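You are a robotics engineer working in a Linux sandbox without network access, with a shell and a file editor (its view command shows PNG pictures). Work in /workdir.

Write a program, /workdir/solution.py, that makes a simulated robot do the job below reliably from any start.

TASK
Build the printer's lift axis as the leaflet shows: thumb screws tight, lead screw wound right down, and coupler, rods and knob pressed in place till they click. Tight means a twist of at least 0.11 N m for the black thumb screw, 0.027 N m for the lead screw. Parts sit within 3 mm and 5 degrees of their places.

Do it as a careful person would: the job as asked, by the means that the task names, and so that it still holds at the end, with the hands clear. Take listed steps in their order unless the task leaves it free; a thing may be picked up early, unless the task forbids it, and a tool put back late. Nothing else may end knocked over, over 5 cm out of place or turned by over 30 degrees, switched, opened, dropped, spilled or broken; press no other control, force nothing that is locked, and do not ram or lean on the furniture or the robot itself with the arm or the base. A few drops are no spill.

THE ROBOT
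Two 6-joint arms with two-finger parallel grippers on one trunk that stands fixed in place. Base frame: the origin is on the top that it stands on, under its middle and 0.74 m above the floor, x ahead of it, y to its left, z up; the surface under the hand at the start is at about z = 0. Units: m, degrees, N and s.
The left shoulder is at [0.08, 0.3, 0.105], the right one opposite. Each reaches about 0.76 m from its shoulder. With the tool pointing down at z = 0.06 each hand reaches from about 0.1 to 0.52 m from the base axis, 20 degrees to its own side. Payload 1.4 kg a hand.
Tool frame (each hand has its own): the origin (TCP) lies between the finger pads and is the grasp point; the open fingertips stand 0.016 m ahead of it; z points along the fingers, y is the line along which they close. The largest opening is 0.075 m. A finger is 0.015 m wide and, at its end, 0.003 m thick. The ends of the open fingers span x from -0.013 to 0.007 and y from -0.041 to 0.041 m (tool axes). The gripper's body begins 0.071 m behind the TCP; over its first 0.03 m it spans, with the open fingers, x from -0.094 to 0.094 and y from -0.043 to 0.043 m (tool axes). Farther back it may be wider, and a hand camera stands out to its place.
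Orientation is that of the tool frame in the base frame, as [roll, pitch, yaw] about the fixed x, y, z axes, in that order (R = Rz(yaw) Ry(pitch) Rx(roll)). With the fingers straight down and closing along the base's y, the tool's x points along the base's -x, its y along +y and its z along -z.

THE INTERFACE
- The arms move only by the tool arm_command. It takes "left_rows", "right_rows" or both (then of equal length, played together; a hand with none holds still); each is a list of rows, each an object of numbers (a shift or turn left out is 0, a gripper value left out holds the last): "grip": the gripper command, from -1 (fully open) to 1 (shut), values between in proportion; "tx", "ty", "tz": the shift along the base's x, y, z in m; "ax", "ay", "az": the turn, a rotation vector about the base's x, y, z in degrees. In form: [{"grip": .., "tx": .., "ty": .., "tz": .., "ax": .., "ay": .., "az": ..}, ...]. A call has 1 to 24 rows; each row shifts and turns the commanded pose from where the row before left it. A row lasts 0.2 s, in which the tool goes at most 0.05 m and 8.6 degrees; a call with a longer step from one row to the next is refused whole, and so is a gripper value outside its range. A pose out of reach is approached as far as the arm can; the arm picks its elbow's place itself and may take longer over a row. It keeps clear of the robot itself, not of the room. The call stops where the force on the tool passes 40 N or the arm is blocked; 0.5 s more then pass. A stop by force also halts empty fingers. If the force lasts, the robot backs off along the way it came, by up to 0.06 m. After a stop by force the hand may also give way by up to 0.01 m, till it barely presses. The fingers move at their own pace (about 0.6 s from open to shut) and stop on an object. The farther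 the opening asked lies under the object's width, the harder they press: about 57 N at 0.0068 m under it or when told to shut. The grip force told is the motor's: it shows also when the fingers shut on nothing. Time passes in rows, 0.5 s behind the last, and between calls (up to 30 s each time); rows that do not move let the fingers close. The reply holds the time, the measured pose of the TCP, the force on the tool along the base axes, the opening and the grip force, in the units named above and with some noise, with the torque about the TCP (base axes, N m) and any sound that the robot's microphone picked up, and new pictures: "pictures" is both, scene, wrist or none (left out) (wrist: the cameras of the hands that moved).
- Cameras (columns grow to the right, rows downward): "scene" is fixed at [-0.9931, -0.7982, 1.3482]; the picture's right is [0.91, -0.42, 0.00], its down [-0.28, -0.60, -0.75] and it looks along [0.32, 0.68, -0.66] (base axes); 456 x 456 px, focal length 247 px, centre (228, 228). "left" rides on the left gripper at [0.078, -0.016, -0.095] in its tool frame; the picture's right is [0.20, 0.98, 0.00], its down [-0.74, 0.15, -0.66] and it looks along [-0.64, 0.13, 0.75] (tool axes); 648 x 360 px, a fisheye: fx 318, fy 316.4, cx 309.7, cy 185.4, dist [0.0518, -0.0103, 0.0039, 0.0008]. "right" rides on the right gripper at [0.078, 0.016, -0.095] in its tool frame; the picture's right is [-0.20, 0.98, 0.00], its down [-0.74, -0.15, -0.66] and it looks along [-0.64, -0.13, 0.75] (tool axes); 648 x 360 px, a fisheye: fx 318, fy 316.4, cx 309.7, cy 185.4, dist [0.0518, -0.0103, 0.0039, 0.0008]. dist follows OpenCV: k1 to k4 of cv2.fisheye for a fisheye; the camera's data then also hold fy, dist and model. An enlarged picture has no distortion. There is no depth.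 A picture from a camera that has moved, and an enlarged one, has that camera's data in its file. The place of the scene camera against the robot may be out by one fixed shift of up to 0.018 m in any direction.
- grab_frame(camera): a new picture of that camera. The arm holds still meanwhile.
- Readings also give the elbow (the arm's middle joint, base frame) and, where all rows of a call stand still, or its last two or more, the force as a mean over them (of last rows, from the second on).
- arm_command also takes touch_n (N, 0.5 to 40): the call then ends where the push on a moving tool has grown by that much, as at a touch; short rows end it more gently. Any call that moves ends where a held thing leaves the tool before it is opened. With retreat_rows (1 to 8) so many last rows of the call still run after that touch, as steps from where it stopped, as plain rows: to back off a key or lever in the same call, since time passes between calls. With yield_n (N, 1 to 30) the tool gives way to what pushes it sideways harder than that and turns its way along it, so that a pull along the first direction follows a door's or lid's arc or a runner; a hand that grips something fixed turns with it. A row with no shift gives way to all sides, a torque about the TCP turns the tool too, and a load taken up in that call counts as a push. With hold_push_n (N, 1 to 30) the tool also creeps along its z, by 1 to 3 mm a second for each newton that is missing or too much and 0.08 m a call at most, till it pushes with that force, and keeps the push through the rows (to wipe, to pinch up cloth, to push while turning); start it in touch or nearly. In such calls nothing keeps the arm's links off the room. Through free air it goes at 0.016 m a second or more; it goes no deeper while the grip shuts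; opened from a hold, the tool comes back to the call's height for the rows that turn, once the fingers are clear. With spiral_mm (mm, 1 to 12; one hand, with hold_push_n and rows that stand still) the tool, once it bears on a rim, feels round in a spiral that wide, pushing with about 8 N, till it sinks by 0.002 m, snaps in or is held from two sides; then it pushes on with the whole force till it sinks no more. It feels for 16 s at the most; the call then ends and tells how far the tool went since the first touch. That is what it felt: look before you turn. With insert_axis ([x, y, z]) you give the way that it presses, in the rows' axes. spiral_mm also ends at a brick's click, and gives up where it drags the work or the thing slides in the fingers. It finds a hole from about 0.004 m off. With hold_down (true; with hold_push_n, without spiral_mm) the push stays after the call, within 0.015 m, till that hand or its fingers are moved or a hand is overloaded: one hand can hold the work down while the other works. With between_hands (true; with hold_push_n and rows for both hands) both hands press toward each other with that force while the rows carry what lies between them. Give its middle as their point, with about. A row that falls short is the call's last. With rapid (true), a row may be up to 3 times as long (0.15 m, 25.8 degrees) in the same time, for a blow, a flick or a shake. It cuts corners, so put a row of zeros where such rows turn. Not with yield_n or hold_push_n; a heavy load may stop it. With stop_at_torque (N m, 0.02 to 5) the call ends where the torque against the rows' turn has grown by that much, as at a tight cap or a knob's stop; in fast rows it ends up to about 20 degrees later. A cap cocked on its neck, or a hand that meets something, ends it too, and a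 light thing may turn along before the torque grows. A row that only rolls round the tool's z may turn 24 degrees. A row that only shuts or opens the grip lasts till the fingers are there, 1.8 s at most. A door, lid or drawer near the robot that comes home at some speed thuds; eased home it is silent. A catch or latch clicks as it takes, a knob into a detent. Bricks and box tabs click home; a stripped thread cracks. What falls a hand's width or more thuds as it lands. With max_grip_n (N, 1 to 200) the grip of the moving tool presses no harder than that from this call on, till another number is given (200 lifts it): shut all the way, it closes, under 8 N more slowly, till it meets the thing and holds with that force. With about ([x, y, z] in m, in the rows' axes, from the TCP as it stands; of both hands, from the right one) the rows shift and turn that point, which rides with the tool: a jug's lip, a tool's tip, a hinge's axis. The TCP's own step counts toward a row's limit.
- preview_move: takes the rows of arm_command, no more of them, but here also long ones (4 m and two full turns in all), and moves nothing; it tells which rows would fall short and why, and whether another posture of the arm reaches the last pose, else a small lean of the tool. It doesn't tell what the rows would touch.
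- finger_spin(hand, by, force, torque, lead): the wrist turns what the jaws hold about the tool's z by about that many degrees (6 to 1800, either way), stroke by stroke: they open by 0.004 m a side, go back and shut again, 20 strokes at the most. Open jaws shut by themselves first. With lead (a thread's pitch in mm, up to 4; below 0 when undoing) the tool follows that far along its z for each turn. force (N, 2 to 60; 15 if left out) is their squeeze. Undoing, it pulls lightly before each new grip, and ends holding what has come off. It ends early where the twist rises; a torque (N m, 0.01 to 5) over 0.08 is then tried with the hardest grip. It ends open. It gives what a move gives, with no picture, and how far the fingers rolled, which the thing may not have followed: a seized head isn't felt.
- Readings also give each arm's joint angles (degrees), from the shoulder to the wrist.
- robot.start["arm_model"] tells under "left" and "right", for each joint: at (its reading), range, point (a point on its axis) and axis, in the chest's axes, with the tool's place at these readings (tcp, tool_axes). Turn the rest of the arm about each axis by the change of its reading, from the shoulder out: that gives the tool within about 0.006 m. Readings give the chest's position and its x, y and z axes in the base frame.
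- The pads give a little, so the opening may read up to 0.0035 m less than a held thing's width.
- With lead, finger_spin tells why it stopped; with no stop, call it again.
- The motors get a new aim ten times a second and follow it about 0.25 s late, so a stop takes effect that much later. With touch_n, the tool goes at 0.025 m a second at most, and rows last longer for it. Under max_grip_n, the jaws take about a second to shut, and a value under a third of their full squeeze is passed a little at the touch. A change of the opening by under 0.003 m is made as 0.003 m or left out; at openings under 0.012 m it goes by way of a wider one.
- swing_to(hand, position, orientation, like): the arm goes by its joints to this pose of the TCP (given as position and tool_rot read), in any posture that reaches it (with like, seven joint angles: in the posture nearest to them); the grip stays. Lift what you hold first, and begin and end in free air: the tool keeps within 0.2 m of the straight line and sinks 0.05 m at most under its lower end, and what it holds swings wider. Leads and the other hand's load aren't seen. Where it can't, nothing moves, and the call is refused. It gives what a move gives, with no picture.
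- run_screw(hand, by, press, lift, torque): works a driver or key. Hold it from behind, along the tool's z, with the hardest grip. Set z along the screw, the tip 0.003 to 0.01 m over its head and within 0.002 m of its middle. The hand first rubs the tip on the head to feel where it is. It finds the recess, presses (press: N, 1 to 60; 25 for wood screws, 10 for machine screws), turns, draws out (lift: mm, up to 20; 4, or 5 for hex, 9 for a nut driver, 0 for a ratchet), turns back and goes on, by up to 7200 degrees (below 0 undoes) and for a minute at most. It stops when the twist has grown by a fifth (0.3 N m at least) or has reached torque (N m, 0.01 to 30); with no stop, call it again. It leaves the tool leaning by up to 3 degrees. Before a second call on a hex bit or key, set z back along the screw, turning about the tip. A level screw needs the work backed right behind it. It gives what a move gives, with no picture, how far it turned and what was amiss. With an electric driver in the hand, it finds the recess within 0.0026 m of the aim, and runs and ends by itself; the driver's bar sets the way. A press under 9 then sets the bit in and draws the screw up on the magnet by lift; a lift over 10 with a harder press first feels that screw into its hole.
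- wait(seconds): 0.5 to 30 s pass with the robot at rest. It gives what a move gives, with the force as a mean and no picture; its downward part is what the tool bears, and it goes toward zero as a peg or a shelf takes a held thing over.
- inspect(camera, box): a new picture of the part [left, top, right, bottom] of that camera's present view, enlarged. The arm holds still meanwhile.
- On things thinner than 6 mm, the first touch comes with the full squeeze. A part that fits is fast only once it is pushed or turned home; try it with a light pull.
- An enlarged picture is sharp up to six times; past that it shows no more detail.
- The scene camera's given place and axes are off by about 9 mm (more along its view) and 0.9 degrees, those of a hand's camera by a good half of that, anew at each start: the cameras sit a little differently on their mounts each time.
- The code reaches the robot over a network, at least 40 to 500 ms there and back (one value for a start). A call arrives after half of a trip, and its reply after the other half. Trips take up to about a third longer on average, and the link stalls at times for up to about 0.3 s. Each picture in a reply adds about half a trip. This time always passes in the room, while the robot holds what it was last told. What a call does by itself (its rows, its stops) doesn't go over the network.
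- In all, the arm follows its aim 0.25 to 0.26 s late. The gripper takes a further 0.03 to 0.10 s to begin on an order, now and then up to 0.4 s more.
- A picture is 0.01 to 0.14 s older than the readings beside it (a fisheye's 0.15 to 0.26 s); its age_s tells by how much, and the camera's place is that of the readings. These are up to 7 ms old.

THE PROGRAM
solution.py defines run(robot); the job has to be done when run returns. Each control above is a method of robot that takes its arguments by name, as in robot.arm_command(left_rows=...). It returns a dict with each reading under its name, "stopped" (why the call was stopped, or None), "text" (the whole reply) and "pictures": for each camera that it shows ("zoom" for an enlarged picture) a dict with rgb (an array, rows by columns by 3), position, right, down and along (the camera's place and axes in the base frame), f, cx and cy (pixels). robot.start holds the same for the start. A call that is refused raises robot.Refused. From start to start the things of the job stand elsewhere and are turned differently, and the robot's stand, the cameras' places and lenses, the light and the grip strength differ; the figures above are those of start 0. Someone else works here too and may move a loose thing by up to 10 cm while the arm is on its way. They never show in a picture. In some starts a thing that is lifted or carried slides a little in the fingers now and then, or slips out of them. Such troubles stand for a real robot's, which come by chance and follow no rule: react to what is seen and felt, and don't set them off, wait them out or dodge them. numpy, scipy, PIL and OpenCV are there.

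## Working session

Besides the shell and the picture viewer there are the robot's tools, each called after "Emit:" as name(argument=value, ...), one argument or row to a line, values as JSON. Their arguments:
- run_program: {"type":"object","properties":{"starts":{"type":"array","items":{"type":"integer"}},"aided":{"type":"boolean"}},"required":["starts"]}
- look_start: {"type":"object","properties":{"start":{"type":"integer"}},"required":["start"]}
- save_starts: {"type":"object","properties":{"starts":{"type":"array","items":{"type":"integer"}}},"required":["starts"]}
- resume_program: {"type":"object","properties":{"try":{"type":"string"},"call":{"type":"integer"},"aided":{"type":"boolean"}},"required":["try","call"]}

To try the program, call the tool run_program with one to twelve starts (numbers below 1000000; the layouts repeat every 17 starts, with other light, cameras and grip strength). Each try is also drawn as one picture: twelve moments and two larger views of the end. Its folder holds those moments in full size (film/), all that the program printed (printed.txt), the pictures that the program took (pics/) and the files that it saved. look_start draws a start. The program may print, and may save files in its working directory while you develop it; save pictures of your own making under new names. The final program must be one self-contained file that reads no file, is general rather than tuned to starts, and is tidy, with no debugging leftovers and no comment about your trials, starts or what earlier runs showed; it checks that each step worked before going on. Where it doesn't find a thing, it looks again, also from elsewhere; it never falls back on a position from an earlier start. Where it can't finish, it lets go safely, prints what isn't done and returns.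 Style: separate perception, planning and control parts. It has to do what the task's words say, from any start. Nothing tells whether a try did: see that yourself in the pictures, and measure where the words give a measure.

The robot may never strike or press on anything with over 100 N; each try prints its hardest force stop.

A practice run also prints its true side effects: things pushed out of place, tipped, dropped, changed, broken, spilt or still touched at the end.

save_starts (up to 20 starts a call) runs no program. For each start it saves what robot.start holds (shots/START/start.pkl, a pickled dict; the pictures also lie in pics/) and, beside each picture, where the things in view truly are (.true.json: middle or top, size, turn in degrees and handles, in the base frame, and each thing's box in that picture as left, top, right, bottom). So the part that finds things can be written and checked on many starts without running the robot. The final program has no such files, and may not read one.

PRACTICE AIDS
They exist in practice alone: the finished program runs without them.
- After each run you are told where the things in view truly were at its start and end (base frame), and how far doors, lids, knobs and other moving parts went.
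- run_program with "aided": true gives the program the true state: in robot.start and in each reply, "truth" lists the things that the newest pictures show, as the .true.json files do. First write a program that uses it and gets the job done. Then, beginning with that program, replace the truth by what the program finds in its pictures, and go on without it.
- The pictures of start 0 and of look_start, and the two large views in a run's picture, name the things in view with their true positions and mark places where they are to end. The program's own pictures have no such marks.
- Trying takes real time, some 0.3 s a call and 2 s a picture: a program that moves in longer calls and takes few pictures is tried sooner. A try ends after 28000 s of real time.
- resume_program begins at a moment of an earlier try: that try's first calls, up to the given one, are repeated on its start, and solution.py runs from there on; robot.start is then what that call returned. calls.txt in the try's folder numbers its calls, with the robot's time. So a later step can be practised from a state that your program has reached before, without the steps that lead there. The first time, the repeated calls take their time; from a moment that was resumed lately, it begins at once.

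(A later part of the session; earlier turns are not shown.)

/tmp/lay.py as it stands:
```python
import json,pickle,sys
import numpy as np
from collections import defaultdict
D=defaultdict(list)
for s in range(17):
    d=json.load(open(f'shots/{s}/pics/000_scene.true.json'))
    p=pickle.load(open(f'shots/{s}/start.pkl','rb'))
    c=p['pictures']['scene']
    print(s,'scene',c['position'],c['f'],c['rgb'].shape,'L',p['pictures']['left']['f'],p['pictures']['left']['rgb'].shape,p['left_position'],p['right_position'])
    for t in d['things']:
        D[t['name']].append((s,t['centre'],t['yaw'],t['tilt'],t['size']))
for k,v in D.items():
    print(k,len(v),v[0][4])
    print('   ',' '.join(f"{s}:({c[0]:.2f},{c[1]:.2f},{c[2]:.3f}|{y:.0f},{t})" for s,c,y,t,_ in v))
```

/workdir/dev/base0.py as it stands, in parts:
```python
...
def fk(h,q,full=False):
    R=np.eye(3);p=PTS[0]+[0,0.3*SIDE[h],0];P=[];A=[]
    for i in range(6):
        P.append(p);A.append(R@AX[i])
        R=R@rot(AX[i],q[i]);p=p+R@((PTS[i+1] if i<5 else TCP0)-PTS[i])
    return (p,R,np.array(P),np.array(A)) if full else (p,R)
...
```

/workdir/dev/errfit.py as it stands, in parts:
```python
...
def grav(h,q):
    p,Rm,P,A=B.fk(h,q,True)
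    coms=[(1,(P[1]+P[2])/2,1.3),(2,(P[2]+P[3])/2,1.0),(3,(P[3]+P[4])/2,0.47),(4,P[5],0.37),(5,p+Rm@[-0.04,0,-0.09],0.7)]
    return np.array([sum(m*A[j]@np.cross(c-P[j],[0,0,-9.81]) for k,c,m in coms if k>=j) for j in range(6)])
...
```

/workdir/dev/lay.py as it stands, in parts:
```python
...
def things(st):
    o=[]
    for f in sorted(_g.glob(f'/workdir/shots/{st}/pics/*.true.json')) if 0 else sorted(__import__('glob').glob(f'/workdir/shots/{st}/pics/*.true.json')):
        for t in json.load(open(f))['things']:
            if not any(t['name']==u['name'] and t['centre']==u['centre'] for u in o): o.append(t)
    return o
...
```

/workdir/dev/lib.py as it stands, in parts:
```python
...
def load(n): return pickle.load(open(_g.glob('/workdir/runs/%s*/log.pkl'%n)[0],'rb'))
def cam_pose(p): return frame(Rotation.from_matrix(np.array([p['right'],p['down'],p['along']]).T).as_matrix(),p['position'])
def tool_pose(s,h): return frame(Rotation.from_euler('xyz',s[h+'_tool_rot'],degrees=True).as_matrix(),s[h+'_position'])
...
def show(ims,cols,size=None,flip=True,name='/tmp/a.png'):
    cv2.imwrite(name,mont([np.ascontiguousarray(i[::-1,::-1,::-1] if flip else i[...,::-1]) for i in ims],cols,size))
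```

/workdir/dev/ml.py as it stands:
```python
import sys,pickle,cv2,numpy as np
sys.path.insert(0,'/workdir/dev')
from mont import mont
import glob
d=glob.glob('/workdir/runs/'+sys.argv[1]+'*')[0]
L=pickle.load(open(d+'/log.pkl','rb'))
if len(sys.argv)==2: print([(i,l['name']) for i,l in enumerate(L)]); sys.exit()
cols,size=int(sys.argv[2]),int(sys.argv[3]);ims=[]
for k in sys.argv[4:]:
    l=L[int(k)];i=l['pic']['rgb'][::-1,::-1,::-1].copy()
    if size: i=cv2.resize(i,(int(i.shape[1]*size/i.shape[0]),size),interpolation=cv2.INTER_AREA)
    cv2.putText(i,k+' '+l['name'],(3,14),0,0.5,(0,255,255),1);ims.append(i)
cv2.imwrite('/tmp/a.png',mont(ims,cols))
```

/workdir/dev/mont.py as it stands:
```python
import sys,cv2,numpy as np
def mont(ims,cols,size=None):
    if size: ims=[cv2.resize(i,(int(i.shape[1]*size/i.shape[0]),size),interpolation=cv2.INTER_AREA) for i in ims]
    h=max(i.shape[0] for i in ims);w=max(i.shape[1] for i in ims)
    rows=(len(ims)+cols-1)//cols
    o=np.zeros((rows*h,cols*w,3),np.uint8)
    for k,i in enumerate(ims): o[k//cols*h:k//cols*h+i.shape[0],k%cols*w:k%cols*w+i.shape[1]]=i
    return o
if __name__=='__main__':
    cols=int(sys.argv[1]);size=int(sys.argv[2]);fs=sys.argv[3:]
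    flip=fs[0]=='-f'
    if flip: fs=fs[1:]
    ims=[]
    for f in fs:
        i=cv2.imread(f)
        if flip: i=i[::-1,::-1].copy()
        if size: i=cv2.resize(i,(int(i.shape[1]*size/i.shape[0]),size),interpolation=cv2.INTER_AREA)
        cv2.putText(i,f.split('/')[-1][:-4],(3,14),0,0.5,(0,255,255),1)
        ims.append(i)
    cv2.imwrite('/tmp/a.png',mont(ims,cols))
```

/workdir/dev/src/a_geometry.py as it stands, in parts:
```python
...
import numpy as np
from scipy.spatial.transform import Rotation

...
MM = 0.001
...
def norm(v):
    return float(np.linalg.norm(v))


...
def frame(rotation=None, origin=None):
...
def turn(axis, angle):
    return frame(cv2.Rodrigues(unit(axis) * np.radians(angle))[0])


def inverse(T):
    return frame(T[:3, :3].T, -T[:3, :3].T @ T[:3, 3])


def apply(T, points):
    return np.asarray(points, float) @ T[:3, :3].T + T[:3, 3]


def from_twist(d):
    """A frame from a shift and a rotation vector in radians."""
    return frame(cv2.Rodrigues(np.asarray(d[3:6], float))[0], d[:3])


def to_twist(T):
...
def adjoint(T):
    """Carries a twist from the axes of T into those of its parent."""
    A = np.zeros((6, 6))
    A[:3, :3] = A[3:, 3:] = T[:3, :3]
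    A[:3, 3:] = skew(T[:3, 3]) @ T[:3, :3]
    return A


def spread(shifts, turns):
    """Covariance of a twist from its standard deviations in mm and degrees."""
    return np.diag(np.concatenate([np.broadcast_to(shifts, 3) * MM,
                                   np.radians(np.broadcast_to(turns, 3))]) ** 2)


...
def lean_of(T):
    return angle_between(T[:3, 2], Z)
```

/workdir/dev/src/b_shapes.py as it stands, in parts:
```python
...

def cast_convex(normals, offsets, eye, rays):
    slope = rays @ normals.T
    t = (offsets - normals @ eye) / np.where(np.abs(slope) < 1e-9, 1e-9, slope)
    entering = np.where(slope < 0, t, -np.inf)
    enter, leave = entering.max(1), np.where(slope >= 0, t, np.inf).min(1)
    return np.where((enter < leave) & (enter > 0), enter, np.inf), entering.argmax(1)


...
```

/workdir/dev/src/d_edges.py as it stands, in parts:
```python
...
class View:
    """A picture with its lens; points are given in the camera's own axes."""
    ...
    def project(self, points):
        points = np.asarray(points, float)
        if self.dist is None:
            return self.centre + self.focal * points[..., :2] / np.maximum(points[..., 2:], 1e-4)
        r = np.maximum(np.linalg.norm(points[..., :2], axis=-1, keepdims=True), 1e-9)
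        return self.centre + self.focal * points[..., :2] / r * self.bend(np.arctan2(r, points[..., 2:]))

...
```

```bash
cd /workdir/dev; cat > ident.py <<'E'
from lib import *
import base0 as B
for st in (0,8):
    L=load('009_start%d'%st)
    for h in ('left','right'):
        E=[];TAU=[];tags=[]
        for l in L:
            d=l[h];p,R,P,A=B.fk(h,d['q'],True);J=np.c_[np.cross(A,p-P),A]
            E.append(d['qc']-d['q']);TAU.append(J@d['W']);tags.append(l['tag'])
        E=np.array(E);TAU=np.array(TAU);tags=np.array(tags)
        k=[np.polyfit(np.radians(E[3:,j]),TAU[3:,j],1) for j in range(6)]
        print(st,h,'kp',np.round([a[0] for a in k],1),'bias',np.round([a[1] for a in k],2),'res',np.round([np.std(TAU[3:,j]-np.polyval(k[j],np.radians(E[3:,j]))) for j in range(6)],3))
        if h=='right' and st==0:
            for i in list(range(2,30))+list(range(50,56)): print(tags[i][:4],E[i].round(2),(L[i][h]['q']-L[i-1][h]['q']).round(2),TAU[i].round(2))
        w=np.flatnonzero(tags=='wait')
        dq=np.array([L[i][h]['qc']-L[i-2][h]['q'] for i in w])
        for j in range(6):
            print('   j',j,'+',E[w][dq[:,j]>2,j].mean().round(2),E[w][dq[:,j]>2,j].std().round(2),'-',E[w][dq[:,j]<-2,j].mean().round(2),E[w][dq[:,j]<-2,j].std().round(2),end=';')
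        print()
E
python3 ident.py
```

```text
0 left kp [ -9.   -2.  -29.1  -0.5   0.2  -1.5] bias [ 0.    0.03 -0.14  0.01 -0.02 -0.  ] res [0.118 0.163 0.28  0.195 0.107 0.039]
   j 0 + 0.07 0.23 - -0.28 0.16;   j 1 + 0.48 0.18 - -0.11 0.2;   j 2 + 0.08 0.32 - -0.81 0.16;   j 3 + 0.51 0.21 - -0.33 0.24;   j 4 + 0.21 0.18 - -0.54 0.23;   j 5 + 0.06 0.16 - -0.64 0.25;
0 right kp [ -8.5  -2.  -25.8   1.    0.3  -2.2] bias [ 0.04  0.04 -0.13  0.01 -0.03  0.  ] res [0.125 0.156 0.248 0.194 0.111 0.041]
big [ 0.19  0.15 -0.55  0.4  -0.31 -0.48] [-0.32  4.88 -3.21  4.56 -4.34 -3.99] [-0.09  0.33  0.63  0.14  0.11 -0.03]
wait [ 0.08  0.14 -0.53  0.38 -0.31 -0.5 ] [ 0.12  0.01 -0.03  0.02  0.    0.02] [ 0.04  0.05  0.28  0.17 -0.02  0.04]
step [-0.17  0.04 -0.22  0.09 -0.22 -0.35] [ 0.05  0.31 -0.51  0.09  0.1   0.05] [-0.11  0.19  0.19 -0.07  0.09 -0.01]
step [-0.2   0.08 -0.27 -0.11  0.   -0.08] [-0.17  0.16 -0.15  0.   -0.02 -0.07] [0.01 0.15 0.5  0.26 0.01 0.  ]
step [-0.28  0.26 -0.43 -0.33  0.2   0.14] [-0.11  0.02 -0.04  0.02 -0.   -0.01] [ 0.21  0.17  0.43  0.14 -0.18  0.06]
step [-0.51  0.44 -0.53 -0.37  0.04  0.01] [ 0.03  0.02 -0.1  -0.16  0.37  0.33] [ 0.36  0.12  0.39  0.24 -0.26  0.06]
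step [-0.32  0.25 -0.5  -0.51  0.25  0.3 ] [-0.39  0.39 -0.23 -0.06 -0.02 -0.09] [ 0.13  0.06  0.47  0.38 -0.14  0.06]
step [-0.37  0.19 -0.58 -0.46  0.2   0.26] [-0.15  0.26 -0.13 -0.25  0.25  0.24] [ 0.12  0.14  0.31  0.11 -0.11  0.03]
step [-0.44  0.17 -0.43 -0.47  0.1   0.39] [-0.13  0.22 -0.35 -0.19  0.3   0.07] [-0.02  0.04  0.47  0.41  0.01  0.01]
step [-0.38  0.24 -0.54 -0.52  0.12  0.64] [-0.26  0.13 -0.09 -0.15  0.18 -0.05] [ 0.15  0.06  0.25  0.19 -0.12  0.04]
step [-0.44  0.27 -0.41 -0.54 -0.01  0.3 ] [-0.15  0.17 -0.33 -0.17  0.32  0.54] [0.01 0.24 0.57 0.3  0.01 0.01]
step [-0.23  0.19 -0.34 -0.41  0.03  0.21] [-0.41  0.28 -0.27 -0.33  0.16  0.29] [-0.03  0.38  0.86  0.32  0.04 -0.08]
step [-0.13  0.29 -0.45 -0.5   0.23  0.41] [-0.29  0.1  -0.09 -0.12 -0.    0.01] [ 0.17  0.26  0.43  0.05 -0.09  0.02]
step [-0.42  0.38 -0.6  -0.31  0.09  0.04] [ 0.09  0.11 -0.05 -0.38  0.34  0.57] [ 0.06  0.13  0.25  0.12 -0.05  0.01]
step [-0.52  0.49 -0.73 -0.28  0.04  0.05] [-0.1   0.09 -0.07 -0.23  0.25  0.19] [ 0.06  0.32  0.4   0.03 -0.05 -0.01]
step [-0.35  0.53 -0.83 -0.22  0.14  0.21] [-0.36  0.16 -0.09 -0.27  0.11  0.04] [ 0.09  0.13  0.29  0.12 -0.1   0.03]
big [-0.2   0.15  0.09 -0.39  0.51 -0.44] [-11.89  -4.78   6.6   -4.45   8.26  -8.16] [ 0.15  0.04 -0.2  -0.17 -0.12  0.04]
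wait [-0.2   0.15  0.09 -0.39  0.51 -0.44] [0. 0. 0. 0. 0. 0.] [ 0.12  0.03 -0.06 -0.   -0.09  0.02]
jump [-0.12 -0.21  0.51 -0.68 -0.28 -0.22] [-2.28 -1.84  1.78 -1.91 -1.41 -2.42] [ 0.01  0.1  -0.48 -0.54  0.02  0.02]
tiny [-0.2  -0.25  0.56 -0.74 -0.34 -0.3 ] [ 0.03 -0.01  0.    0.    0.01  0.03] [-0.05 -0.   -0.41 -0.36  0.1  -0.04]
tiny [-0.25 -0.3   0.61 -0.79 -0.39 -0.35] [0. 0. 0. 0. 0. 0.] [ 0.07 -0.1  -0.51 -0.35 -0.01 -0.01]
tiny [-0.29 -0.33  0.62 -0.82 -0.43 -0.39] [-0.01 -0.03  0.04 -0.01 -0.   -0.01] [ 0.11 -0.16 -0.49 -0.21 -0.01 -0.01]
tiny [-0.39 -0.39  0.65 -0.73 -0.58 -0.49] [ 0.05  0.01  0.02 -0.14  0.1   0.05] [ 0.08 -0.07 -0.29 -0.18 -0.02 -0.02]
stil [-0.3  -0.4   0.67 -0.75 -0.45 -0.41] [-0.08  0.02 -0.02  0.02 -0.13 -0.08] [-0.09 -0.26 -0.13  0.13  0.03  0.03]
big [ 0.13 -0.6   0.37  0.45 -0.55  0.51] [ 7.24 -3.29  0.45  0.61 -4.78 35.35] [ 0.02 -0.24 -0.4  -0.12  0.01 -0.02]
wait [ 0.1  -0.59  0.34  0.47 -0.57  0.49] [ 0.03 -0.01  0.03 -0.02  0.01  0.03] [-0.17 -0.01 -0.31 -0.31  0.1   0.  ]
big [ 0.43 -0.22  0.45  0.39 -0.59 -0.15] [  1.87  -1.59   2.52   2.91  -8.84 -17.22] [-0.05  0.08  0.01 -0.11  0.03  0.05]
wait [ 0.44 -0.19  0.42  0.4  -0.59 -0.15] [-0.   -0.03  0.04 -0.01 -0.   -0.  ] [-0.03 -0.01 -0.21 -0.24  0.    0.01]
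tiny [-0.5   0.6   0.02 -0.18 -0.58  0.24] [ 0.07  0.03  0.18 -0.14 -0.02  0.26] [ 0.17 -0.03 -0.23 -0.13 -0.1   0.04]
stil [-0.49  0.62 -0.02 -0.17 -0.57  0.25] [-0.01 -0.03  0.04 -0.01 -0.   -0.01] [ 0.05 -0.24 -0.31 -0.01  0.01 -0.02]
big [-0.18 -0.28 -0.12  0.82 -0.17 -0.86] [16.18 -1.71  1.22  2.44  6.27 -9.75] [ 0.03  0.11  0.26  0.08 -0.06  0.05]
wait [-0.24 -0.21 -0.18  0.81 -0.19 -0.92] [ 0.06 -0.07  0.06  0.01  0.02  0.06] [-0.07 -0.07 -0.22 -0.17  0.05  0.03]
big [-0.3  -0.35  0.23  0.73  0.29 -0.57] [ -9.48  -5.01   0.82   8.64   0.89 -10.92] [ 0.25 -0.14 -0.6  -0.37 -0.2   0.08]
wait [-0.29 -0.33  0.19  0.74  0.29 -0.57] [-0.01 -0.03  0.04 -0.01 -0.   -0.01] [ 0.19  0.01 -0.15 -0.17 -0.15  0.05]
   j 0 + 0.31 0.23 - -0.23 0.18;   j 1 + 0.44 0.17 - -0.18 0.2;   j 2 + 0.11 0.15 - -0.77 0.12;   j 3 + 0.42 0.21 - -0.24 0.19;   j 4 + 0.19 0.2 - -0.5 0.11;   j 5 + 0.46 0.13 - -0.49 0.28;
8 left kp [ -9.5  -0.8 -30.6   0.3  -1.5  -2.3] bias [ 0.04  0.03 -0.19  0.02 -0.02  0.  ] res [0.119 0.159 0.24  0.208 0.106 0.039]
   j 0 + 0.33 0.17 - -0.08 0.17;   j 1 + 0.53 0.17 - -0.13 0.22;   j 2 + 0.15 0.14 - -1.01 0.22;   j 3 + 0.67 0.1 - -0.43 0.11;   j 4 + 0.47 0.18 - -0.5 0.17;   j 5 + 0.58 0.2 - -0.47 0.21;
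8 right kp [-10.9  -1.4 -28.4   2.    0.1  -2. ] bias [ 0.02  0.04 -0.2   0.   -0.01 -0.  ] res [0.123 0.156 0.251 0.21  0.109 0.039]
   j 0 + 0.27 0.22 - -0.16 0.19;   j 1 + 0.56 0.11 - -0.05 0.19;   j 2 + 0.2 0.22 - -0.96 0.17;   j 3 + 0.62 0.1 - -0.36 0.17;   j 4 + 0.19 0.21 - -0.53 0.19;   j 5 + 0.29 0.2 - -0.5 0.23;
```

```bash
cd /workdir/dev; cat > ident2.py <<'E'
from lib import *
import base0 as B
L=load('009_start8');h='left'
im=np.full((900,1700,3),255,np.uint8)
for j in range(6):
    y0=75+150*j
    for v in(-1,-.5,0,.5,1): cv2.line(im,(0,int(y0-v*60)),(1700,int(y0-v*60)),(200,200,200) if v else (0,0,0))
    for i in range(3,len(L)):
        d=L[i][h];e=d['qc'][j]-d['q'][j];dq=d['q'][j]-L[i-1][h]['q'][j];c={'big':(0,0,255),'wait':(0,160,255),'step':(255,0,0),'jump':(0,160,0),'tiny':(255,0,255),'still':(0,0,0)}[L[i]['tag']]
        cv2.circle(im,(i*8,int(y0-e*60)),3,c,-1)
        cv2.line(im,(i*8,y0),(i*8,int(y0-np.clip(dq,-1.2,1.2)*60)),(130,130,130),2)
cv2.imwrite('/tmp/a.png',im)
print(np.round([L[i]['t']-L[i-1]['t'] for i in range(1,30)],2))
d=np.array([l[h]['q']-l[h]['qr'] for l in L]);print(d.mean(0),d.std(0))
E
python3 ident2.py; head -c 900 ../runs/009_start8/printed.txt
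```

```text
[1.7 3.  1.6 0.8 0.8 0.7 0.9 0.8 0.7 0.8 0.9 0.8 0.8 0.7 0.8 0.8 1.  2.9 1.6 1.  0.8 0.7 0.8 0.8 1.2 2.9 1.6 3.  1.5]
[ 0.0018  0.0034 -0.0353  0.0335 -0.0042 -0.0042] [0.05   0.0455 0.0484 0.0448 0.0499 0.0538]
clock: 3.5
left_position: [0.26, 0.2999, 0.1698]
left_tool_rot: [-179.9, 19.6, -179.9]
left_wrist_force: [2.0, -1.0, 1.2]
left_moment: [0.03, 0.06, 0.0]
left_gripper_width: 0.075
left_gripper_force: 0.0
left_joint angles: [-0.1, -23.0, 0.0, 112.3, 71.2, 89.9, -0.1]
left_elbow: [-0.0229, 0.3002, 0.3481]
right_position: [0.2604, -0.2989, 0.1703]
right_tool_rot: [-180.0, 19.7, 179.8]
right_wrist_force: [2.3, 0.1, 2.3]
right_moment: [0.01, 0.05, 0.01]
right_gripper_width: 0.075
right_gripper_force: 0.0
right_joint angles: [0.4, -23.1, 0.0, 112.3, 71.1, 90.2, 0.6]
right_elbow: [-0.0229, -0.301, 0.348]
left joints allow a turn about the tool's z of: [130.0, -130.0]
right joints allow a turn about the tool's z of: [130.0, -130.0]
chest position: [-0.0001, 0.0, 0.105]
chest axes: [[1.0, 0.0, 0.0], [0.0, 1.0, 0.0], [0.0, 0.0, 1.0]]
clock: 243.5
left_position: [0.2826, 0.2446, 0.1766]
left_tool_ro
```

View /tmp/a.png

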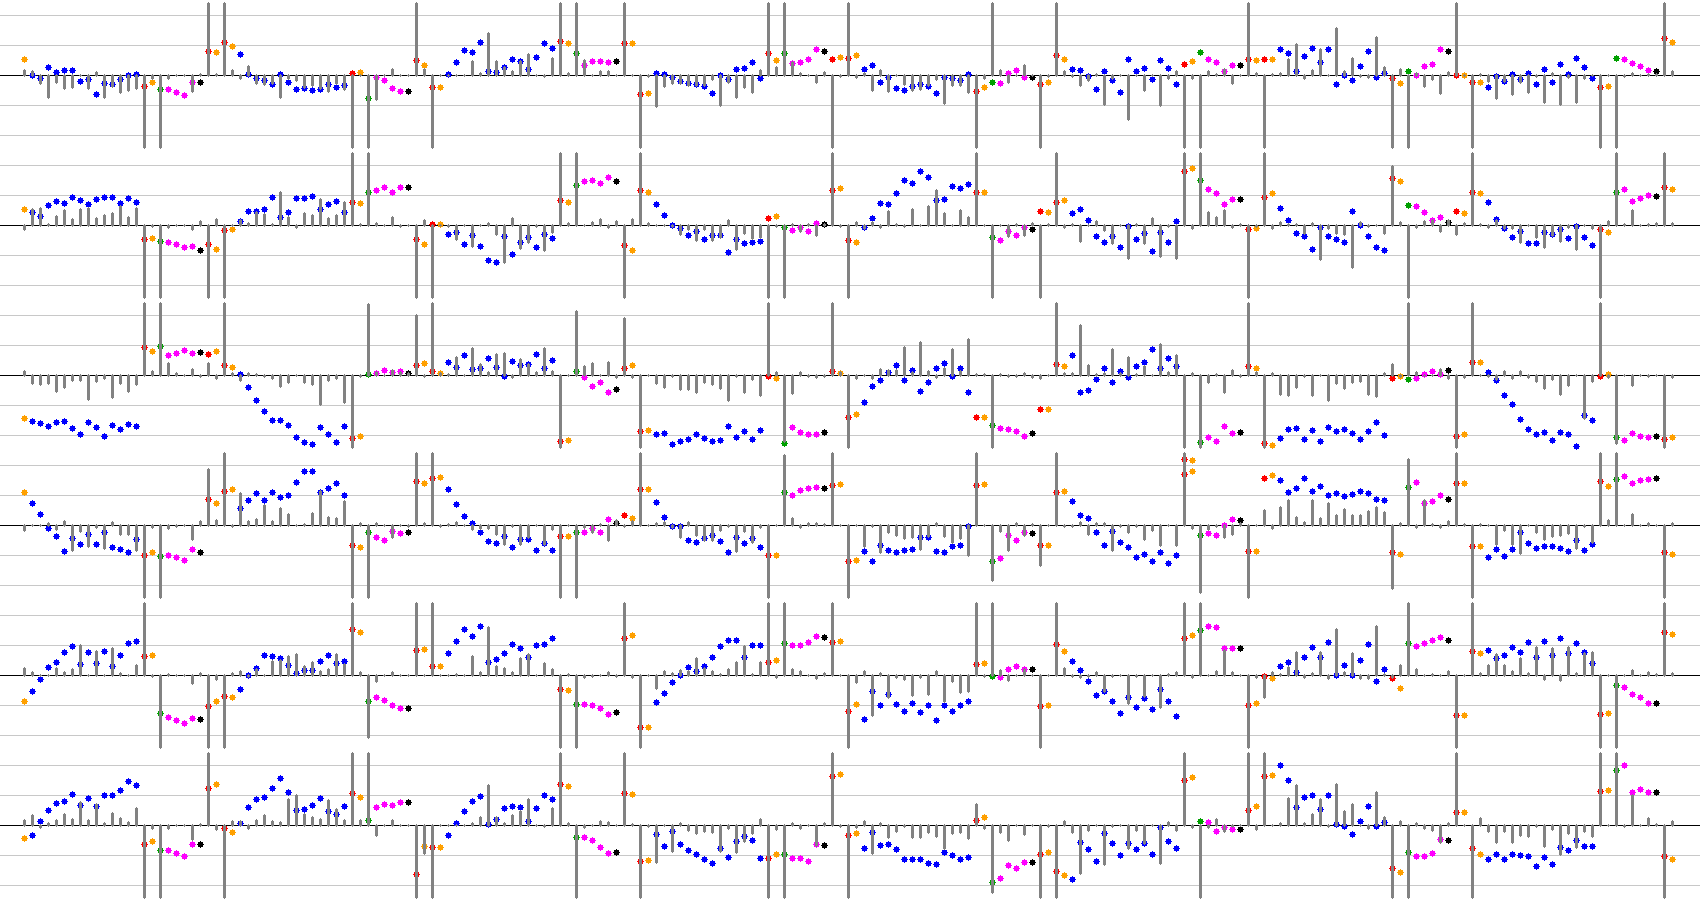

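```bash
cd /workdir/dev; python3 - <<'E'
from lib import *
L=load('007');print([(i,l['name'],l['h']) for i,l in enumerate(L)])
E
python3 ml.py 007 4 400 1 3 5 7 9 11 13 15
```

```text
[(0, 'full', 'left'), (1, 'g20', 'left'), (2, 'full', 'left'), (3, 'g65', 'left'), (4, 'full', 'left'), (5, 'g110', 'left'), (6, 'full', 'left'), (7, 'g155', 'left'), (8, 'full', 'left'), (9, 'g110', 'left'), (10, 'full', 'left'), (11, 'g20', 'left'), (12, 'full', 'left'), (13, 'g-25', 'left'), (14, 'full', 'left'), (15, 'g-70', 'left'), (16, 'full-1.0', 'right'), (17, 'f-1.0', 'right'), (18, 'f-1.0', 'right'), (19, 'f-1.0', 'right'), (20, 'full0.0', 'right'), (21, 'f0.0', 'right'), (22, 'f0.0', 'right'), (23, 'f0.0', 'right'), (24, 'full0.7', 'right'), (25, 'f0.7', 'right'), (26, 'f0.7', 'right'), (27, 'f0.7', 'right'), (28, 'full1.0', 'right'), (29, 'f1.0', 'right'), (30, 'f1.0', 'right'), (31, 'f1.0', 'right')]
```

View /tmp/a.png

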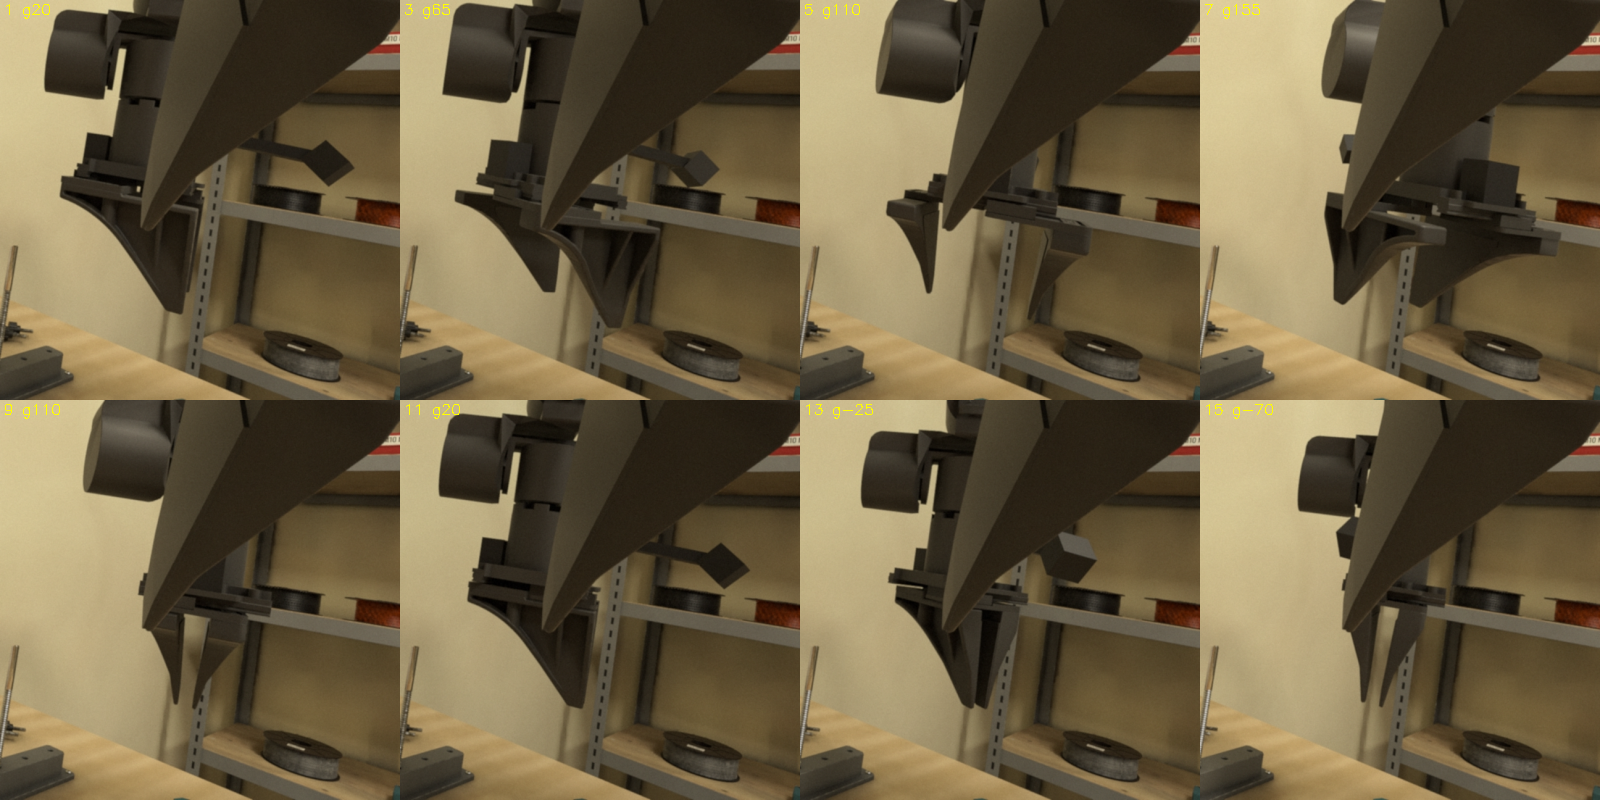

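```bash
cd /workdir/dev; python3 - <<'E'
from lib import *
from lay import things
for st in range(17):
    d=pickle.load(open(f'../shots/{st}/start.pkl','rb'))
    M=inverse(tool_pose(d,'right'))@cam_pose(d['pictures']['right'])
    print(st,d['chest position'],[t['foot_top_z'] for t in things(st) if t['name']=='axis foot'],M[:3,3].round(4),M[:3,2].round(3),round(d['pictures']['right']['f'],1),d['left_position'],d['right_position'],d['right_tool_rot'])
print({k:v for k,v in d['pictures']['right'].items() if k!='rgb'})
E
```

```text
0 [0.0001, -0.0, 0.105] [[0.0, 0.045]] [ 0.0774  0.0161 -0.0942] [-0.643 -0.134  0.754] 318.0 [0.3974, 0.295, 0.1172] [0.3972, -0.2951, 0.1193] [179.6, -1.8, 179.9]
1 [-0.0001, -0.0001, 0.1049] [[0.0, 0.045]] [ 0.0782  0.0157 -0.0938] [-0.642 -0.132  0.755] 318.0 [0.3979, 0.2954, 0.1033] [0.3967, -0.2976, 0.1195] [-179.7, -1.9, 179.9]
2 [0.0, 0.0002, 0.1048] [[0.0, 0.045]] [ 0.0774  0.0167 -0.0939] [-0.643 -0.133  0.754] 318.0 [0.3982, 0.2957, 0.1251] [0.3971, -0.2917, 0.1243] [178.7, -1.0, 179.9]
3 [-0.0001, -0.0001, 0.1052] [[0.0, 0.045]] [ 0.0773  0.0159 -0.0939] [-0.643 -0.134  0.754] 318.0 [0.3949, 0.2954, 0.1092] [0.3989, -0.2953, 0.1188] [179.6, -1.4, -180.0]
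4 [0.0001, 0.0, 0.1052] [[0.0, 0.045]] [ 0.0772  0.0158 -0.094 ] [-0.644 -0.134  0.754] 318.0 [0.3972, 0.2955, 0.1122] [0.3965, -0.2957, 0.1191] [179.6, -2.0, 179.8]
5 [-0.0001, -0.0, 0.105] [[0.0, 0.045]] [ 0.077   0.016  -0.0939] [-0.643 -0.132  0.755] 318.0 [0.3976, 0.2952, 0.1242] [0.3041, -0.2959, 0.1264] [179.5, -2.0, -180.0]
6 [0.0001, -0.0, 0.1051] [[0.0, 0.045]] [ 0.0788  0.0156 -0.0939] [-0.644 -0.133  0.753] 318.0 [0.3964, 0.2952, 0.1132] [0.396, -0.2946, 0.1199] [179.5, -2.0, 179.9]
7 [0.0001, 0.0, 0.1048] [[0.0, 0.045]] [ 0.0774  0.0162 -0.094 ] [-0.644 -0.132  0.754] 318.0 [0.3953, 0.295, 0.1216] [0.3966, -0.2908, 0.1242] [178.8, -1.2, -179.9]
8 [-0.0001, 0.0, 0.105] [[0.0, 0.045]] [ 0.0782  0.0154 -0.0939] [-0.643 -0.133  0.754] 318.0 [0.397, 0.2953, 0.1132] [0.3973, -0.2955, 0.1195] [179.5, -1.8, 180.0]
9 [-0.0, -0.0002, 0.1048] [[0.0, 0.045]] [ 0.0778  0.0169 -0.094 ] [-0.644 -0.133  0.753] 318.0 [0.3967, 0.2954, 0.1138] [0.1878, -0.6243, 0.124] [-178.5, 0.2, 179.7]
10 [0.0001, 0.0, 0.1049] [[0.0, 0.045]] [ 0.0776  0.0167 -0.0939] [-0.644 -0.133  0.753] 318.0 [0.3956, 0.2954, 0.1121] [0.3969, -0.2954, 0.119] [179.5, -2.0, 179.9]
11 [0.0001, -0.0001, 0.105] [[0.0, 0.045]] [ 0.0777  0.0167 -0.094 ] [-0.644 -0.133  0.754] 318.0 [0.3968, 0.2952, 0.1066] [0.3979, -0.2952, 0.1184] [179.6, -1.7, 179.9]
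12 [0.0001, 0.0, 0.1052] [[0.0, 0.045]] [ 0.0784  0.0162 -0.0941] [-0.641 -0.135  0.755] 318.0 [0.3966, 0.2956, 0.1152] [0.3939, -0.2956, 0.1218] [179.5, -2.4, 179.9]
13 [0.0, -0.0, 0.1052] [[0.0, 0.045]] [ 0.0772  0.0155 -0.094 ] [-0.644 -0.133  0.754] 318.0 [0.3983, 0.295, 0.1197] [0.3967, -0.2951, 0.1191] [179.6, -1.9, 179.8]
14 [0.0001, -0.0001, 0.1048] [[0.0, 0.045]] [ 0.0778  0.0168 -0.0941] [-0.643 -0.132  0.754] 318.0 [0.3967, 0.2949, 0.1126] [0.3978, -0.2952, 0.1189] [179.5, -1.6, 179.9]
15 [-0.0001, -0.0001, 0.1049] [[0.0, 0.045]] [ 0.0771  0.0168 -0.0937] [-0.643 -0.134  0.754] 318.0 [0.3964, 0.2947, 0.127] [0.3991, -0.296, 0.1274] [179.6, -1.2, 179.7]
16 [0.0002, -0.0001, 0.105] [[0.0, 0.045]] [ 0.0785  0.0161 -0.0939] [-0.643 -0.132  0.754] 318.0 [0.3979, 0.2953, 0.1034] [0.3974, -0.2951, 0.1193] [179.6, -1.8, 180.0]
{'position': array([ 0.3219, -0.2797,  0.2157]), 'right': array([0.2012, 0.9796, 0.001 ]), 'down': array([ 0.7591, -0.1565,  0.632 ]), 'along': array([ 0.6192, -0.1264, -0.775 ]), 'f': 318.0, 'cx': 309.7, 'cy': 185.4, 'fy': 316.4, 'dist': array([ 0.0518, -0.0103,  0.0039,  0.0008]), 'model': 'fisheye', 'age_s': 0.218}
```

```bash
cd /workdir/dev; python3 - <<'E'
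s=open('src/b_shapes.py').read()
s=s.replace('''def cast_convex(normals''','''class Hull:
    """A convex body, given by its corners, that hides things from the camera."""

    def __init__(self, corners, colour):
        planes = np.unique(ConvexHull(corners).equations.round(7), axis=0)
        self.normals, self.offsets = planes[:, :3], -planes[:, 3]
        self.colour, self.holes = colour, ()

    def cast(self, eye, rays):
        return cast_convex(self.normals, self.offsets, eye, rays)


def cast_convex(normals''',1)
open('src/b_shapes.py','w').write(s)
s=open('src/a_geometry.py').read()
s=s.replace("from scipy.spatial.transform","from scipy.spatial import ConvexHull\nfrom scipy.spatial.transform")
s+='''

def moved(T, offset):
    """The frame T shifted along its parent's axes."""
    return frame(origin=offset) @ T


def between(A, B, share):
    """The frame that lies so far along the straight way from A to B."""
    return A @ from_twist(to_twist(inverse(A) @ B) * share)


def upright(T):
    """The frame T swung about its origin till its z points straight up."""
    axis = np.cross(T[:3, 2], Z)
    swing = turn(axis, lean_of(T)) if norm(axis) > 1e-9 else np.eye(4)
    return frame(swing[:3, :3] @ T[:3, :3], T[:3, 3])
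'''
open('src/a_geometry.py','w').write(s)
E
cat > src/c_robot.py <<'E'


# ======================================================================================
# Model of the robot
# ======================================================================================

HANDS = ('left', 'right')
SIDE = {'left': 1, 'right': -1}
OTHER = {'left': 'right', 'right': 'left'}
LINKS = np.array([[0.06, 0, 0.064], [0.02, 0, 0.041], [0, 0, 0.264], [-0.06, 0, 0.245],
                  [0, 0, 0.074], [0, 0, 0.035], [0.044, 0, 0.1314]])
JOINT_AXES = (2, 1, 1, 1, 0, 2)
LOWEST = np.array([-148.0, -88, 25, -88, -88, -118])
HIGHEST = np.array([173.0, 118, 175, 88, 88, 118])
DOWN = frame(np.diag([-1.0, 1.0, -1.0]))
FULL_OPENING = 0.0748
FINGERTIP = 0.016


def shoulder(hand):
    return np.array([LINKS[0, 0], 0.3 * SIDE[hand], 0.0])


def joints_of(hand, reported):
    """The six joint angles of the model from the seven of a reading."""
    q = np.array(reported, float)[[0, 1, 3, 4, 5, 6]] - [0, 0, 0, 0, 90, 0]
    return q * [-SIDE[hand], 1, 1, 1, -SIDE[hand], -SIDE[hand]]


def chain(hand, q):
    """Frames of the six joints and of the tool; q may hold many postures."""
    q = np.radians(q)
    frames = np.zeros(q.shape[:-1] + (7, 4, 4))
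    frames[..., range(4), range(4)] = 1
    frames[..., :3, 3] = LINKS
    frames[..., 0, 1, 3] = shoulder(hand)[1]
    for j, axis in enumerate(JOINT_AXES):
        a, b = (axis + 1) % 3, (axis + 2) % 3
        frames[..., j, a, a] = frames[..., j, b, b] = np.cos(q[..., j])
        frames[..., j, b, a] = np.sin(q[..., j])
        frames[..., j, a, b] = -frames[..., j, b, a]
    for j in range(1, 7):
        frames[..., j, :, :] = frames[..., j - 1, :, :] @ frames[..., j, :, :]
    return frames


def tool_at(hand, q):
    return chain(hand, q)[..., 6, :, :]


def joint_twists(frames):
    """How each joint (columns) moves the tool, as twists in the base frame."""
    axes = np.array([frames[j, :3, axis] for j, axis in enumerate(JOINT_AXES)])
    return np.c_[np.cross(frames[:6, :3, 3], axes), axes].T


def solve_joints(hand, T):
    """Joint angles for tool poses; NaN where the arm is too short."""
    R = T[..., :3, :3]
    wrist = T[..., :3, 3] - R @ (LINKS[5] + LINKS[6]) - shoulder(hand)
    base = np.arctan2(wrist[..., 1], wrist[..., 0])
    cos, sin = np.cos(base)[..., None], np.sin(base)[..., None]
    ahead, aside = cos * R[..., 0, :] + sin * R[..., 1, :], cos * R[..., 1, :] - sin * R[..., 0, :]
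    pitch = np.arctan2(ahead[..., 2], R[..., 2, 2]) % (2 * np.pi)
    u = np.hypot(wrist[..., 0], wrist[..., 1]) - LINKS[1, 0] - LINKS[4, 2] * np.sin(pitch)
    v = wrist[..., 2] - LINKS[0, 2] - LINKS[1, 2] - LINKS[4, 2] * np.cos(pitch)
    upper, fore = LINKS[2, 2], norm(LINKS[3])
    bend = (u * u + v * v - upper ** 2 - fore ** 2) / (2 * upper * fore)
    bend = np.arccos(np.where(np.abs(bend) < 1, bend, np.nan))
    lift = np.arctan2(u, v) - np.arctan2(fore * np.sin(bend), upper + fore * np.cos(bend))
    elbow = bend + np.arctan2(-LINKS[3, 0], LINKS[3, 2])
    return np.degrees(np.stack([base, lift, elbow, pitch - lift - elbow,
                                -np.arcsin(np.clip(aside[..., 2], -1, 1)),
                                np.arctan2(aside[..., 0], aside[..., 1])], -1))


def gravity_torques(hand, q, load):
    """What the weight of the arm and of a load (kg) puts on each joint, in N m."""
    frames = chain(hand, q)
    at = frames[..., :3, 3]
    grip = frames[..., 6, :3, :] @ [-0.04, 0, -0.09, 1]
    weights = [(1, (at[..., 1, :] + at[..., 2, :]) / 2, 1.3), (2, (at[..., 2, :] + at[..., 3, :]) / 2, 1.0),
               (3, (at[..., 3, :] + at[..., 4, :]) / 2, 0.47), (4, at[..., 5, :], 0.37),
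               (5, grip, 0.7), (5, at[..., 6, :], load)]
    torques = np.zeros(np.shape(q))
    for j, axis in enumerate(JOINT_AXES):
        lever = sum(mass * (centre - at[..., j, :]) for link, centre, mass in weights if link >= j)
        direction = frames[..., j, :3, axis]
        torques[..., j] = 9.81 * (direction[..., 1] * lever[..., 0] - direction[..., 0] * lever[..., 1])
    return torques


# A finger's cross-sections in mm: z, far edge in x, and outer face from the pad's plane.
FINGER_SECTIONS = np.array([[16.6, -7.0, 2.9], [-9.3, -31.0, 7.5], [-47.7, -66.0, 23.6], [-62.0, -92.0, 23.6]])
FINGER_FACE = 5.0


def finger_corners(opening, side, sections):
    return MM * np.array([[x, side * (y + opening / 2 / MM), z] for z, far, outer in sections
                          for x in (far, FINGER_FACE) for y in (0.0, outer)])


def finger_bodies(opening):
    return [Hull(finger_corners(opening, side, FINGER_SECTIONS[i:i + 2]), 'finger')
            for side in (-1, 1) for i in range(len(FINGER_SECTIONS) - 1)]


def finger_balls(opening):
    """Balls (x, y, z, radius) that fill the fingers, in the tool frame."""
    balls = []
    for z, count in ((14.6, 3), (9, 3), (2, 4), (-6, 4), (-15, 4), (-26, 4), (-39, 4), (-56, 5)):
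        far, outer = (np.interp(-z, -FINGER_SECTIONS[:, 0], FINGER_SECTIONS[:, k]) for k in (1, 2))
        radius = max(2.0, outer / 2)
        for x in np.linspace(far + 0.8 * radius, FINGER_FACE - 0.8 * radius, count):
            balls += [(x, side * (opening / 2 / MM + outer / 2), z, radius) for side in (-1, 1)]
    return np.array(balls) * MM


def hand_balls(hand):
    """Balls that fill the gripper's body and its camera, in the tool frame."""
    aside = -16 * SIDE[hand]
    rails = [(x, y, -84, 14) for x in (-82, -58, -32, -6) for y in (-34, -12, 12, 34)]
    body = [(-44, 0, z, 36) for z in (-112, -145, -180)]
    camera = [(x, aside, -108, 9) for x in (10, 30, 50)] + [(81, aside, -98, 22)]
    return np.array(rails + body + camera) * MM


# Balls that fill the arm: the joint whose frame they ride in, and (x, y, z, radius) in mm.
ARM_BALLS = [(0, [(0, 0, -30, 50), (20, 0, 41, 55)]),
             (1, [(0, 0, z, 42) for z in (70, 135, 200, 264)]),
             (2, [(-60, 0, z, 40) for z in (30, 100, 170, 245)]),
             (3, [(-55, 0, 30, 36), (-62, 0, 74, 40)])]


def arm_balls(hand, q, on_tool):
    """Balls of the whole arm in the base frame, for one posture or many; on_tool come first."""
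    frames = chain(hand, q)
    groups = [(6, on_tool)] + [(joint, np.array(balls) * MM) for joint, balls in ARM_BALLS]
    centres = [balls[:, :3] @ np.swapaxes(frames[..., joint, :3, :3], -1, -2) + frames[..., joint, None, :3, 3]
               for joint, balls in groups]
    return np.concatenate(centres, -2), np.concatenate([balls[:, 3] for _, balls in groups])
E
cat > src/e_belief.py <<'E'


class Belief:
    """A Kalman filter over the arms' errors and the poses of the cameras and parts.

    Each frame rides on a parent: the base, a hand or another part. A joint's true angle is its
    reading plus an offset, a sag under weight, its play, and a rest that changes with posture.
    """

    JOINT_ERRORS = np.array([[3.0, 0.8, 0.8, 3.5, 3.5, 3.5], [0.0, 0.08, 0.08, 0.4, 0.4, 0.4],
                             [0.15, 0.03, 0.03, 0.06, 0.08, 0.08], [0.06, 0.04, 0.04, 0.07, 0.08, 0.1]])
    USUAL_SAG = np.array([0.0, 0.15, 0.15, 0.7, 0.7, 0.7])

    def __init__(self):
        self.covariance = np.zeros((0, 0))
        self.slots, self.parent, self.local = {}, {}, {}
        self.errors, self.reading, self.play, self.load = {}, {}, {}, {}
        for hand in HANDS:
            self.allot(hand, np.diag(self.JOINT_ERRORS.ravel() ** 2))
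            self.errors[hand] = np.outer([0, 1, 0, 0], self.USUAL_SAG)
            self.play[hand], self.load[hand] = np.zeros(6), 0.0

    def allot(self, name, covariance):
        if name not in self.slots:
            size = len(self.covariance)
            self.slots[name] = slice(size, size + len(covariance))
            self.covariance = np.pad(self.covariance, (0, len(covariance)))
        slot = self.slots[name]
        self.covariance[slot, :] = self.covariance[:, slot] = 0
        self.covariance[slot, slot] = covariance

    def put(self, name, parent, pose, covariance):
        self.allot(name, covariance)
        self.parent[name], self.local[name] = parent, pose

    def loosen(self, name, covariance):
        self.covariance[self.slots[name], self.slots[name]] += covariance

    def note_joints(self, hand, q, play=None):
        change = q - self.reading.get(hand, q)
        self.reading[hand] = q
        self.play[hand] = played(self.play[hand], change) if play is None else play
        kept = np.exp(-max(0.0, norm(change) - 0.2) / 60)
        rest = slice(self.slots[hand].stop - 6, self.slots[hand].stop)
        self.errors[hand][3] *= kept
        self.covariance[rest, :] *= kept
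        self.covariance[:, rest] *= kept
        self.covariance[rest, rest] += (1 - kept ** 2) * np.diag(self.JOINT_ERRORS[3] ** 2)

    def factors(self, hand, q, play):
        ones = np.ones(np.shape(q))
        return np.stack([ones, gravity_torques(hand, q, self.load[hand]), ones * play, ones], -2)

    def true_joints(self, hand):
        q = self.reading[hand]
        return q + (self.factors(hand, q, self.play[hand]) * self.errors[hand]).sum(-2)

    def readings_for(self, hand, q, play=0.0):
        """What the joints read when they truly stand at q."""
        near = q - self.errors[hand][0]
        return q - (self.factors(hand, near, play) * self.errors[hand]).sum(-2)

    def locate(self, name):
        """A frame's pose in the base frame, and how the filter's state moves it."""
        if name == 'base':
            return np.eye(4), np.zeros((6, len(self.covariance)))
        if name in HANDS:
            frames = chain(name, self.true_joints(name))
            J = np.zeros((6, len(self.covariance)))
            factors = np.radians(self.factors(name, self.reading[name], self.play[name]))
            J[:, self.slots[name]] = np.hstack([joint_twists(frames) * f for f in factors])
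            return frames[6], J
        T, J = self.locate(self.parent[name])
        T = T @ self.local[name]
        J[:, self.slots[name]] += adjoint(T)
        return T, J

    def pose(self, name):
        if name == 'base':
            return np.eye(4)
        if name in HANDS:
            return tool_at(name, self.true_joints(name))
        return self.pose(self.parent[name]) @ self.local[name]

    def relative(self, a, b):
        """The pose of b in a, with its Jacobian and covariance as a twist in b's axes."""
        (Ta, Ja), (Tb, Jb) = self.locate(a), self.locate(b)
        J = adjoint(inverse(Tb)) @ (Jb - Ja)
        return inverse(Ta) @ Tb, J, J @ self.covariance @ J.T

    def hang(self, name, parent):
        """From now on the frame rides on another parent."""
        self.local[name], J, _ = self.relative(parent, name)
        self.parent[name] = parent
        change = np.eye(len(self.covariance))
        change[self.slots[name]] = J
        self.covariance = change @ self.covariance @ change.T

    def absorb(self, J, prior, twist, information):
        """Takes in a relative pose that evidence has moved by twist from a prior of that spread."""
        cross = self.covariance @ J.T
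        step = cross @ np.linalg.solve(prior, twist)
        self.covariance -= cross @ np.linalg.solve(np.eye(6) + information @ prior, information) @ cross.T
        self.covariance = (self.covariance + self.covariance.T) / 2
        for name, slot in self.slots.items():
            if name in HANDS:
                self.errors[name] = self.errors[name] + step[slot].reshape(4, 6)
            else:
                self.local[name] = self.local[name] @ from_twist(step[slot])

    def constrain(self, a, b, pose, information):
        """Takes in that b stands at this pose in a."""
        T, J, prior = self.relative(a, b)
        prior = prior + spread(0.01, 0.01)
        gain = prior @ np.linalg.solve(np.eye(6) + information @ prior, information)
        self.absorb(J, prior, gain @ to_twist(inverse(T) @ pose), information)


def played(play, change):
    """Where the links lie within their play, from -1 to 1, after the motors turn by change."""
    return np.clip(play + np.sign(change) * np.maximum(np.abs(change) - 0.05, 0) / 0.15, -1, 1)
E
python3 - <<'E'
from lib import *
import base0 as B
q=np.array([10,20,100,60,-15,30.])
T=tool_at('right',q);p,R=B.fk('right',q);print(np.abs(T-frame(R,p)).max(),solve_joints('right',T),solve_joints('left',tool_at('left',np.array([q,q+3]))))
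import errfit;print(errfit.grav('right',q),gravity_torques('right',q,0))
# overlay balls on gripper pictures
L=load('007');ims=[]
for i in (1,5,11,15,0,10):
    l=L[i];s=l['state'];v=View(l['pic'],[0,0]);C=inverse(cam_pose(l['pic']))
    q=solve_joints('right',tool_pose(s,'right'));c,r=arm_balls('right',q,np.vstack([finger_balls(s['right_gripper_width']),hand_balls('right')]))
    im=(np.clip((v.rgb/255.)**0.6,0,1)*255).astype(np.uint8);P=apply(C,c)
    for p,rr in zip(P,r):
        if p[2]>0.05:
            u=v.project(p);cv2.circle(im,tuple(int(x) for x in u),int(rr*v.focal[0]/norm(p)*(norm(p)/p[2] if v.dist is None else 1)),(0,255,0),1)
    ims.append(im)
show(ims,4,450)
E
```

```text
5.551115123125783e-17 [ 10.  20. 100.  60. -15.  30.] [[ 10.  20. 100.  60. -15.  30.]
 [ 13.  23. 103.  63. -12.  33.]]
[ 0.      7.6484  4.8227 -0.0238  0.1819 -0.0062] [ 0.      7.6484  4.8227 -0.0238  0.1819 -0.0062]
```

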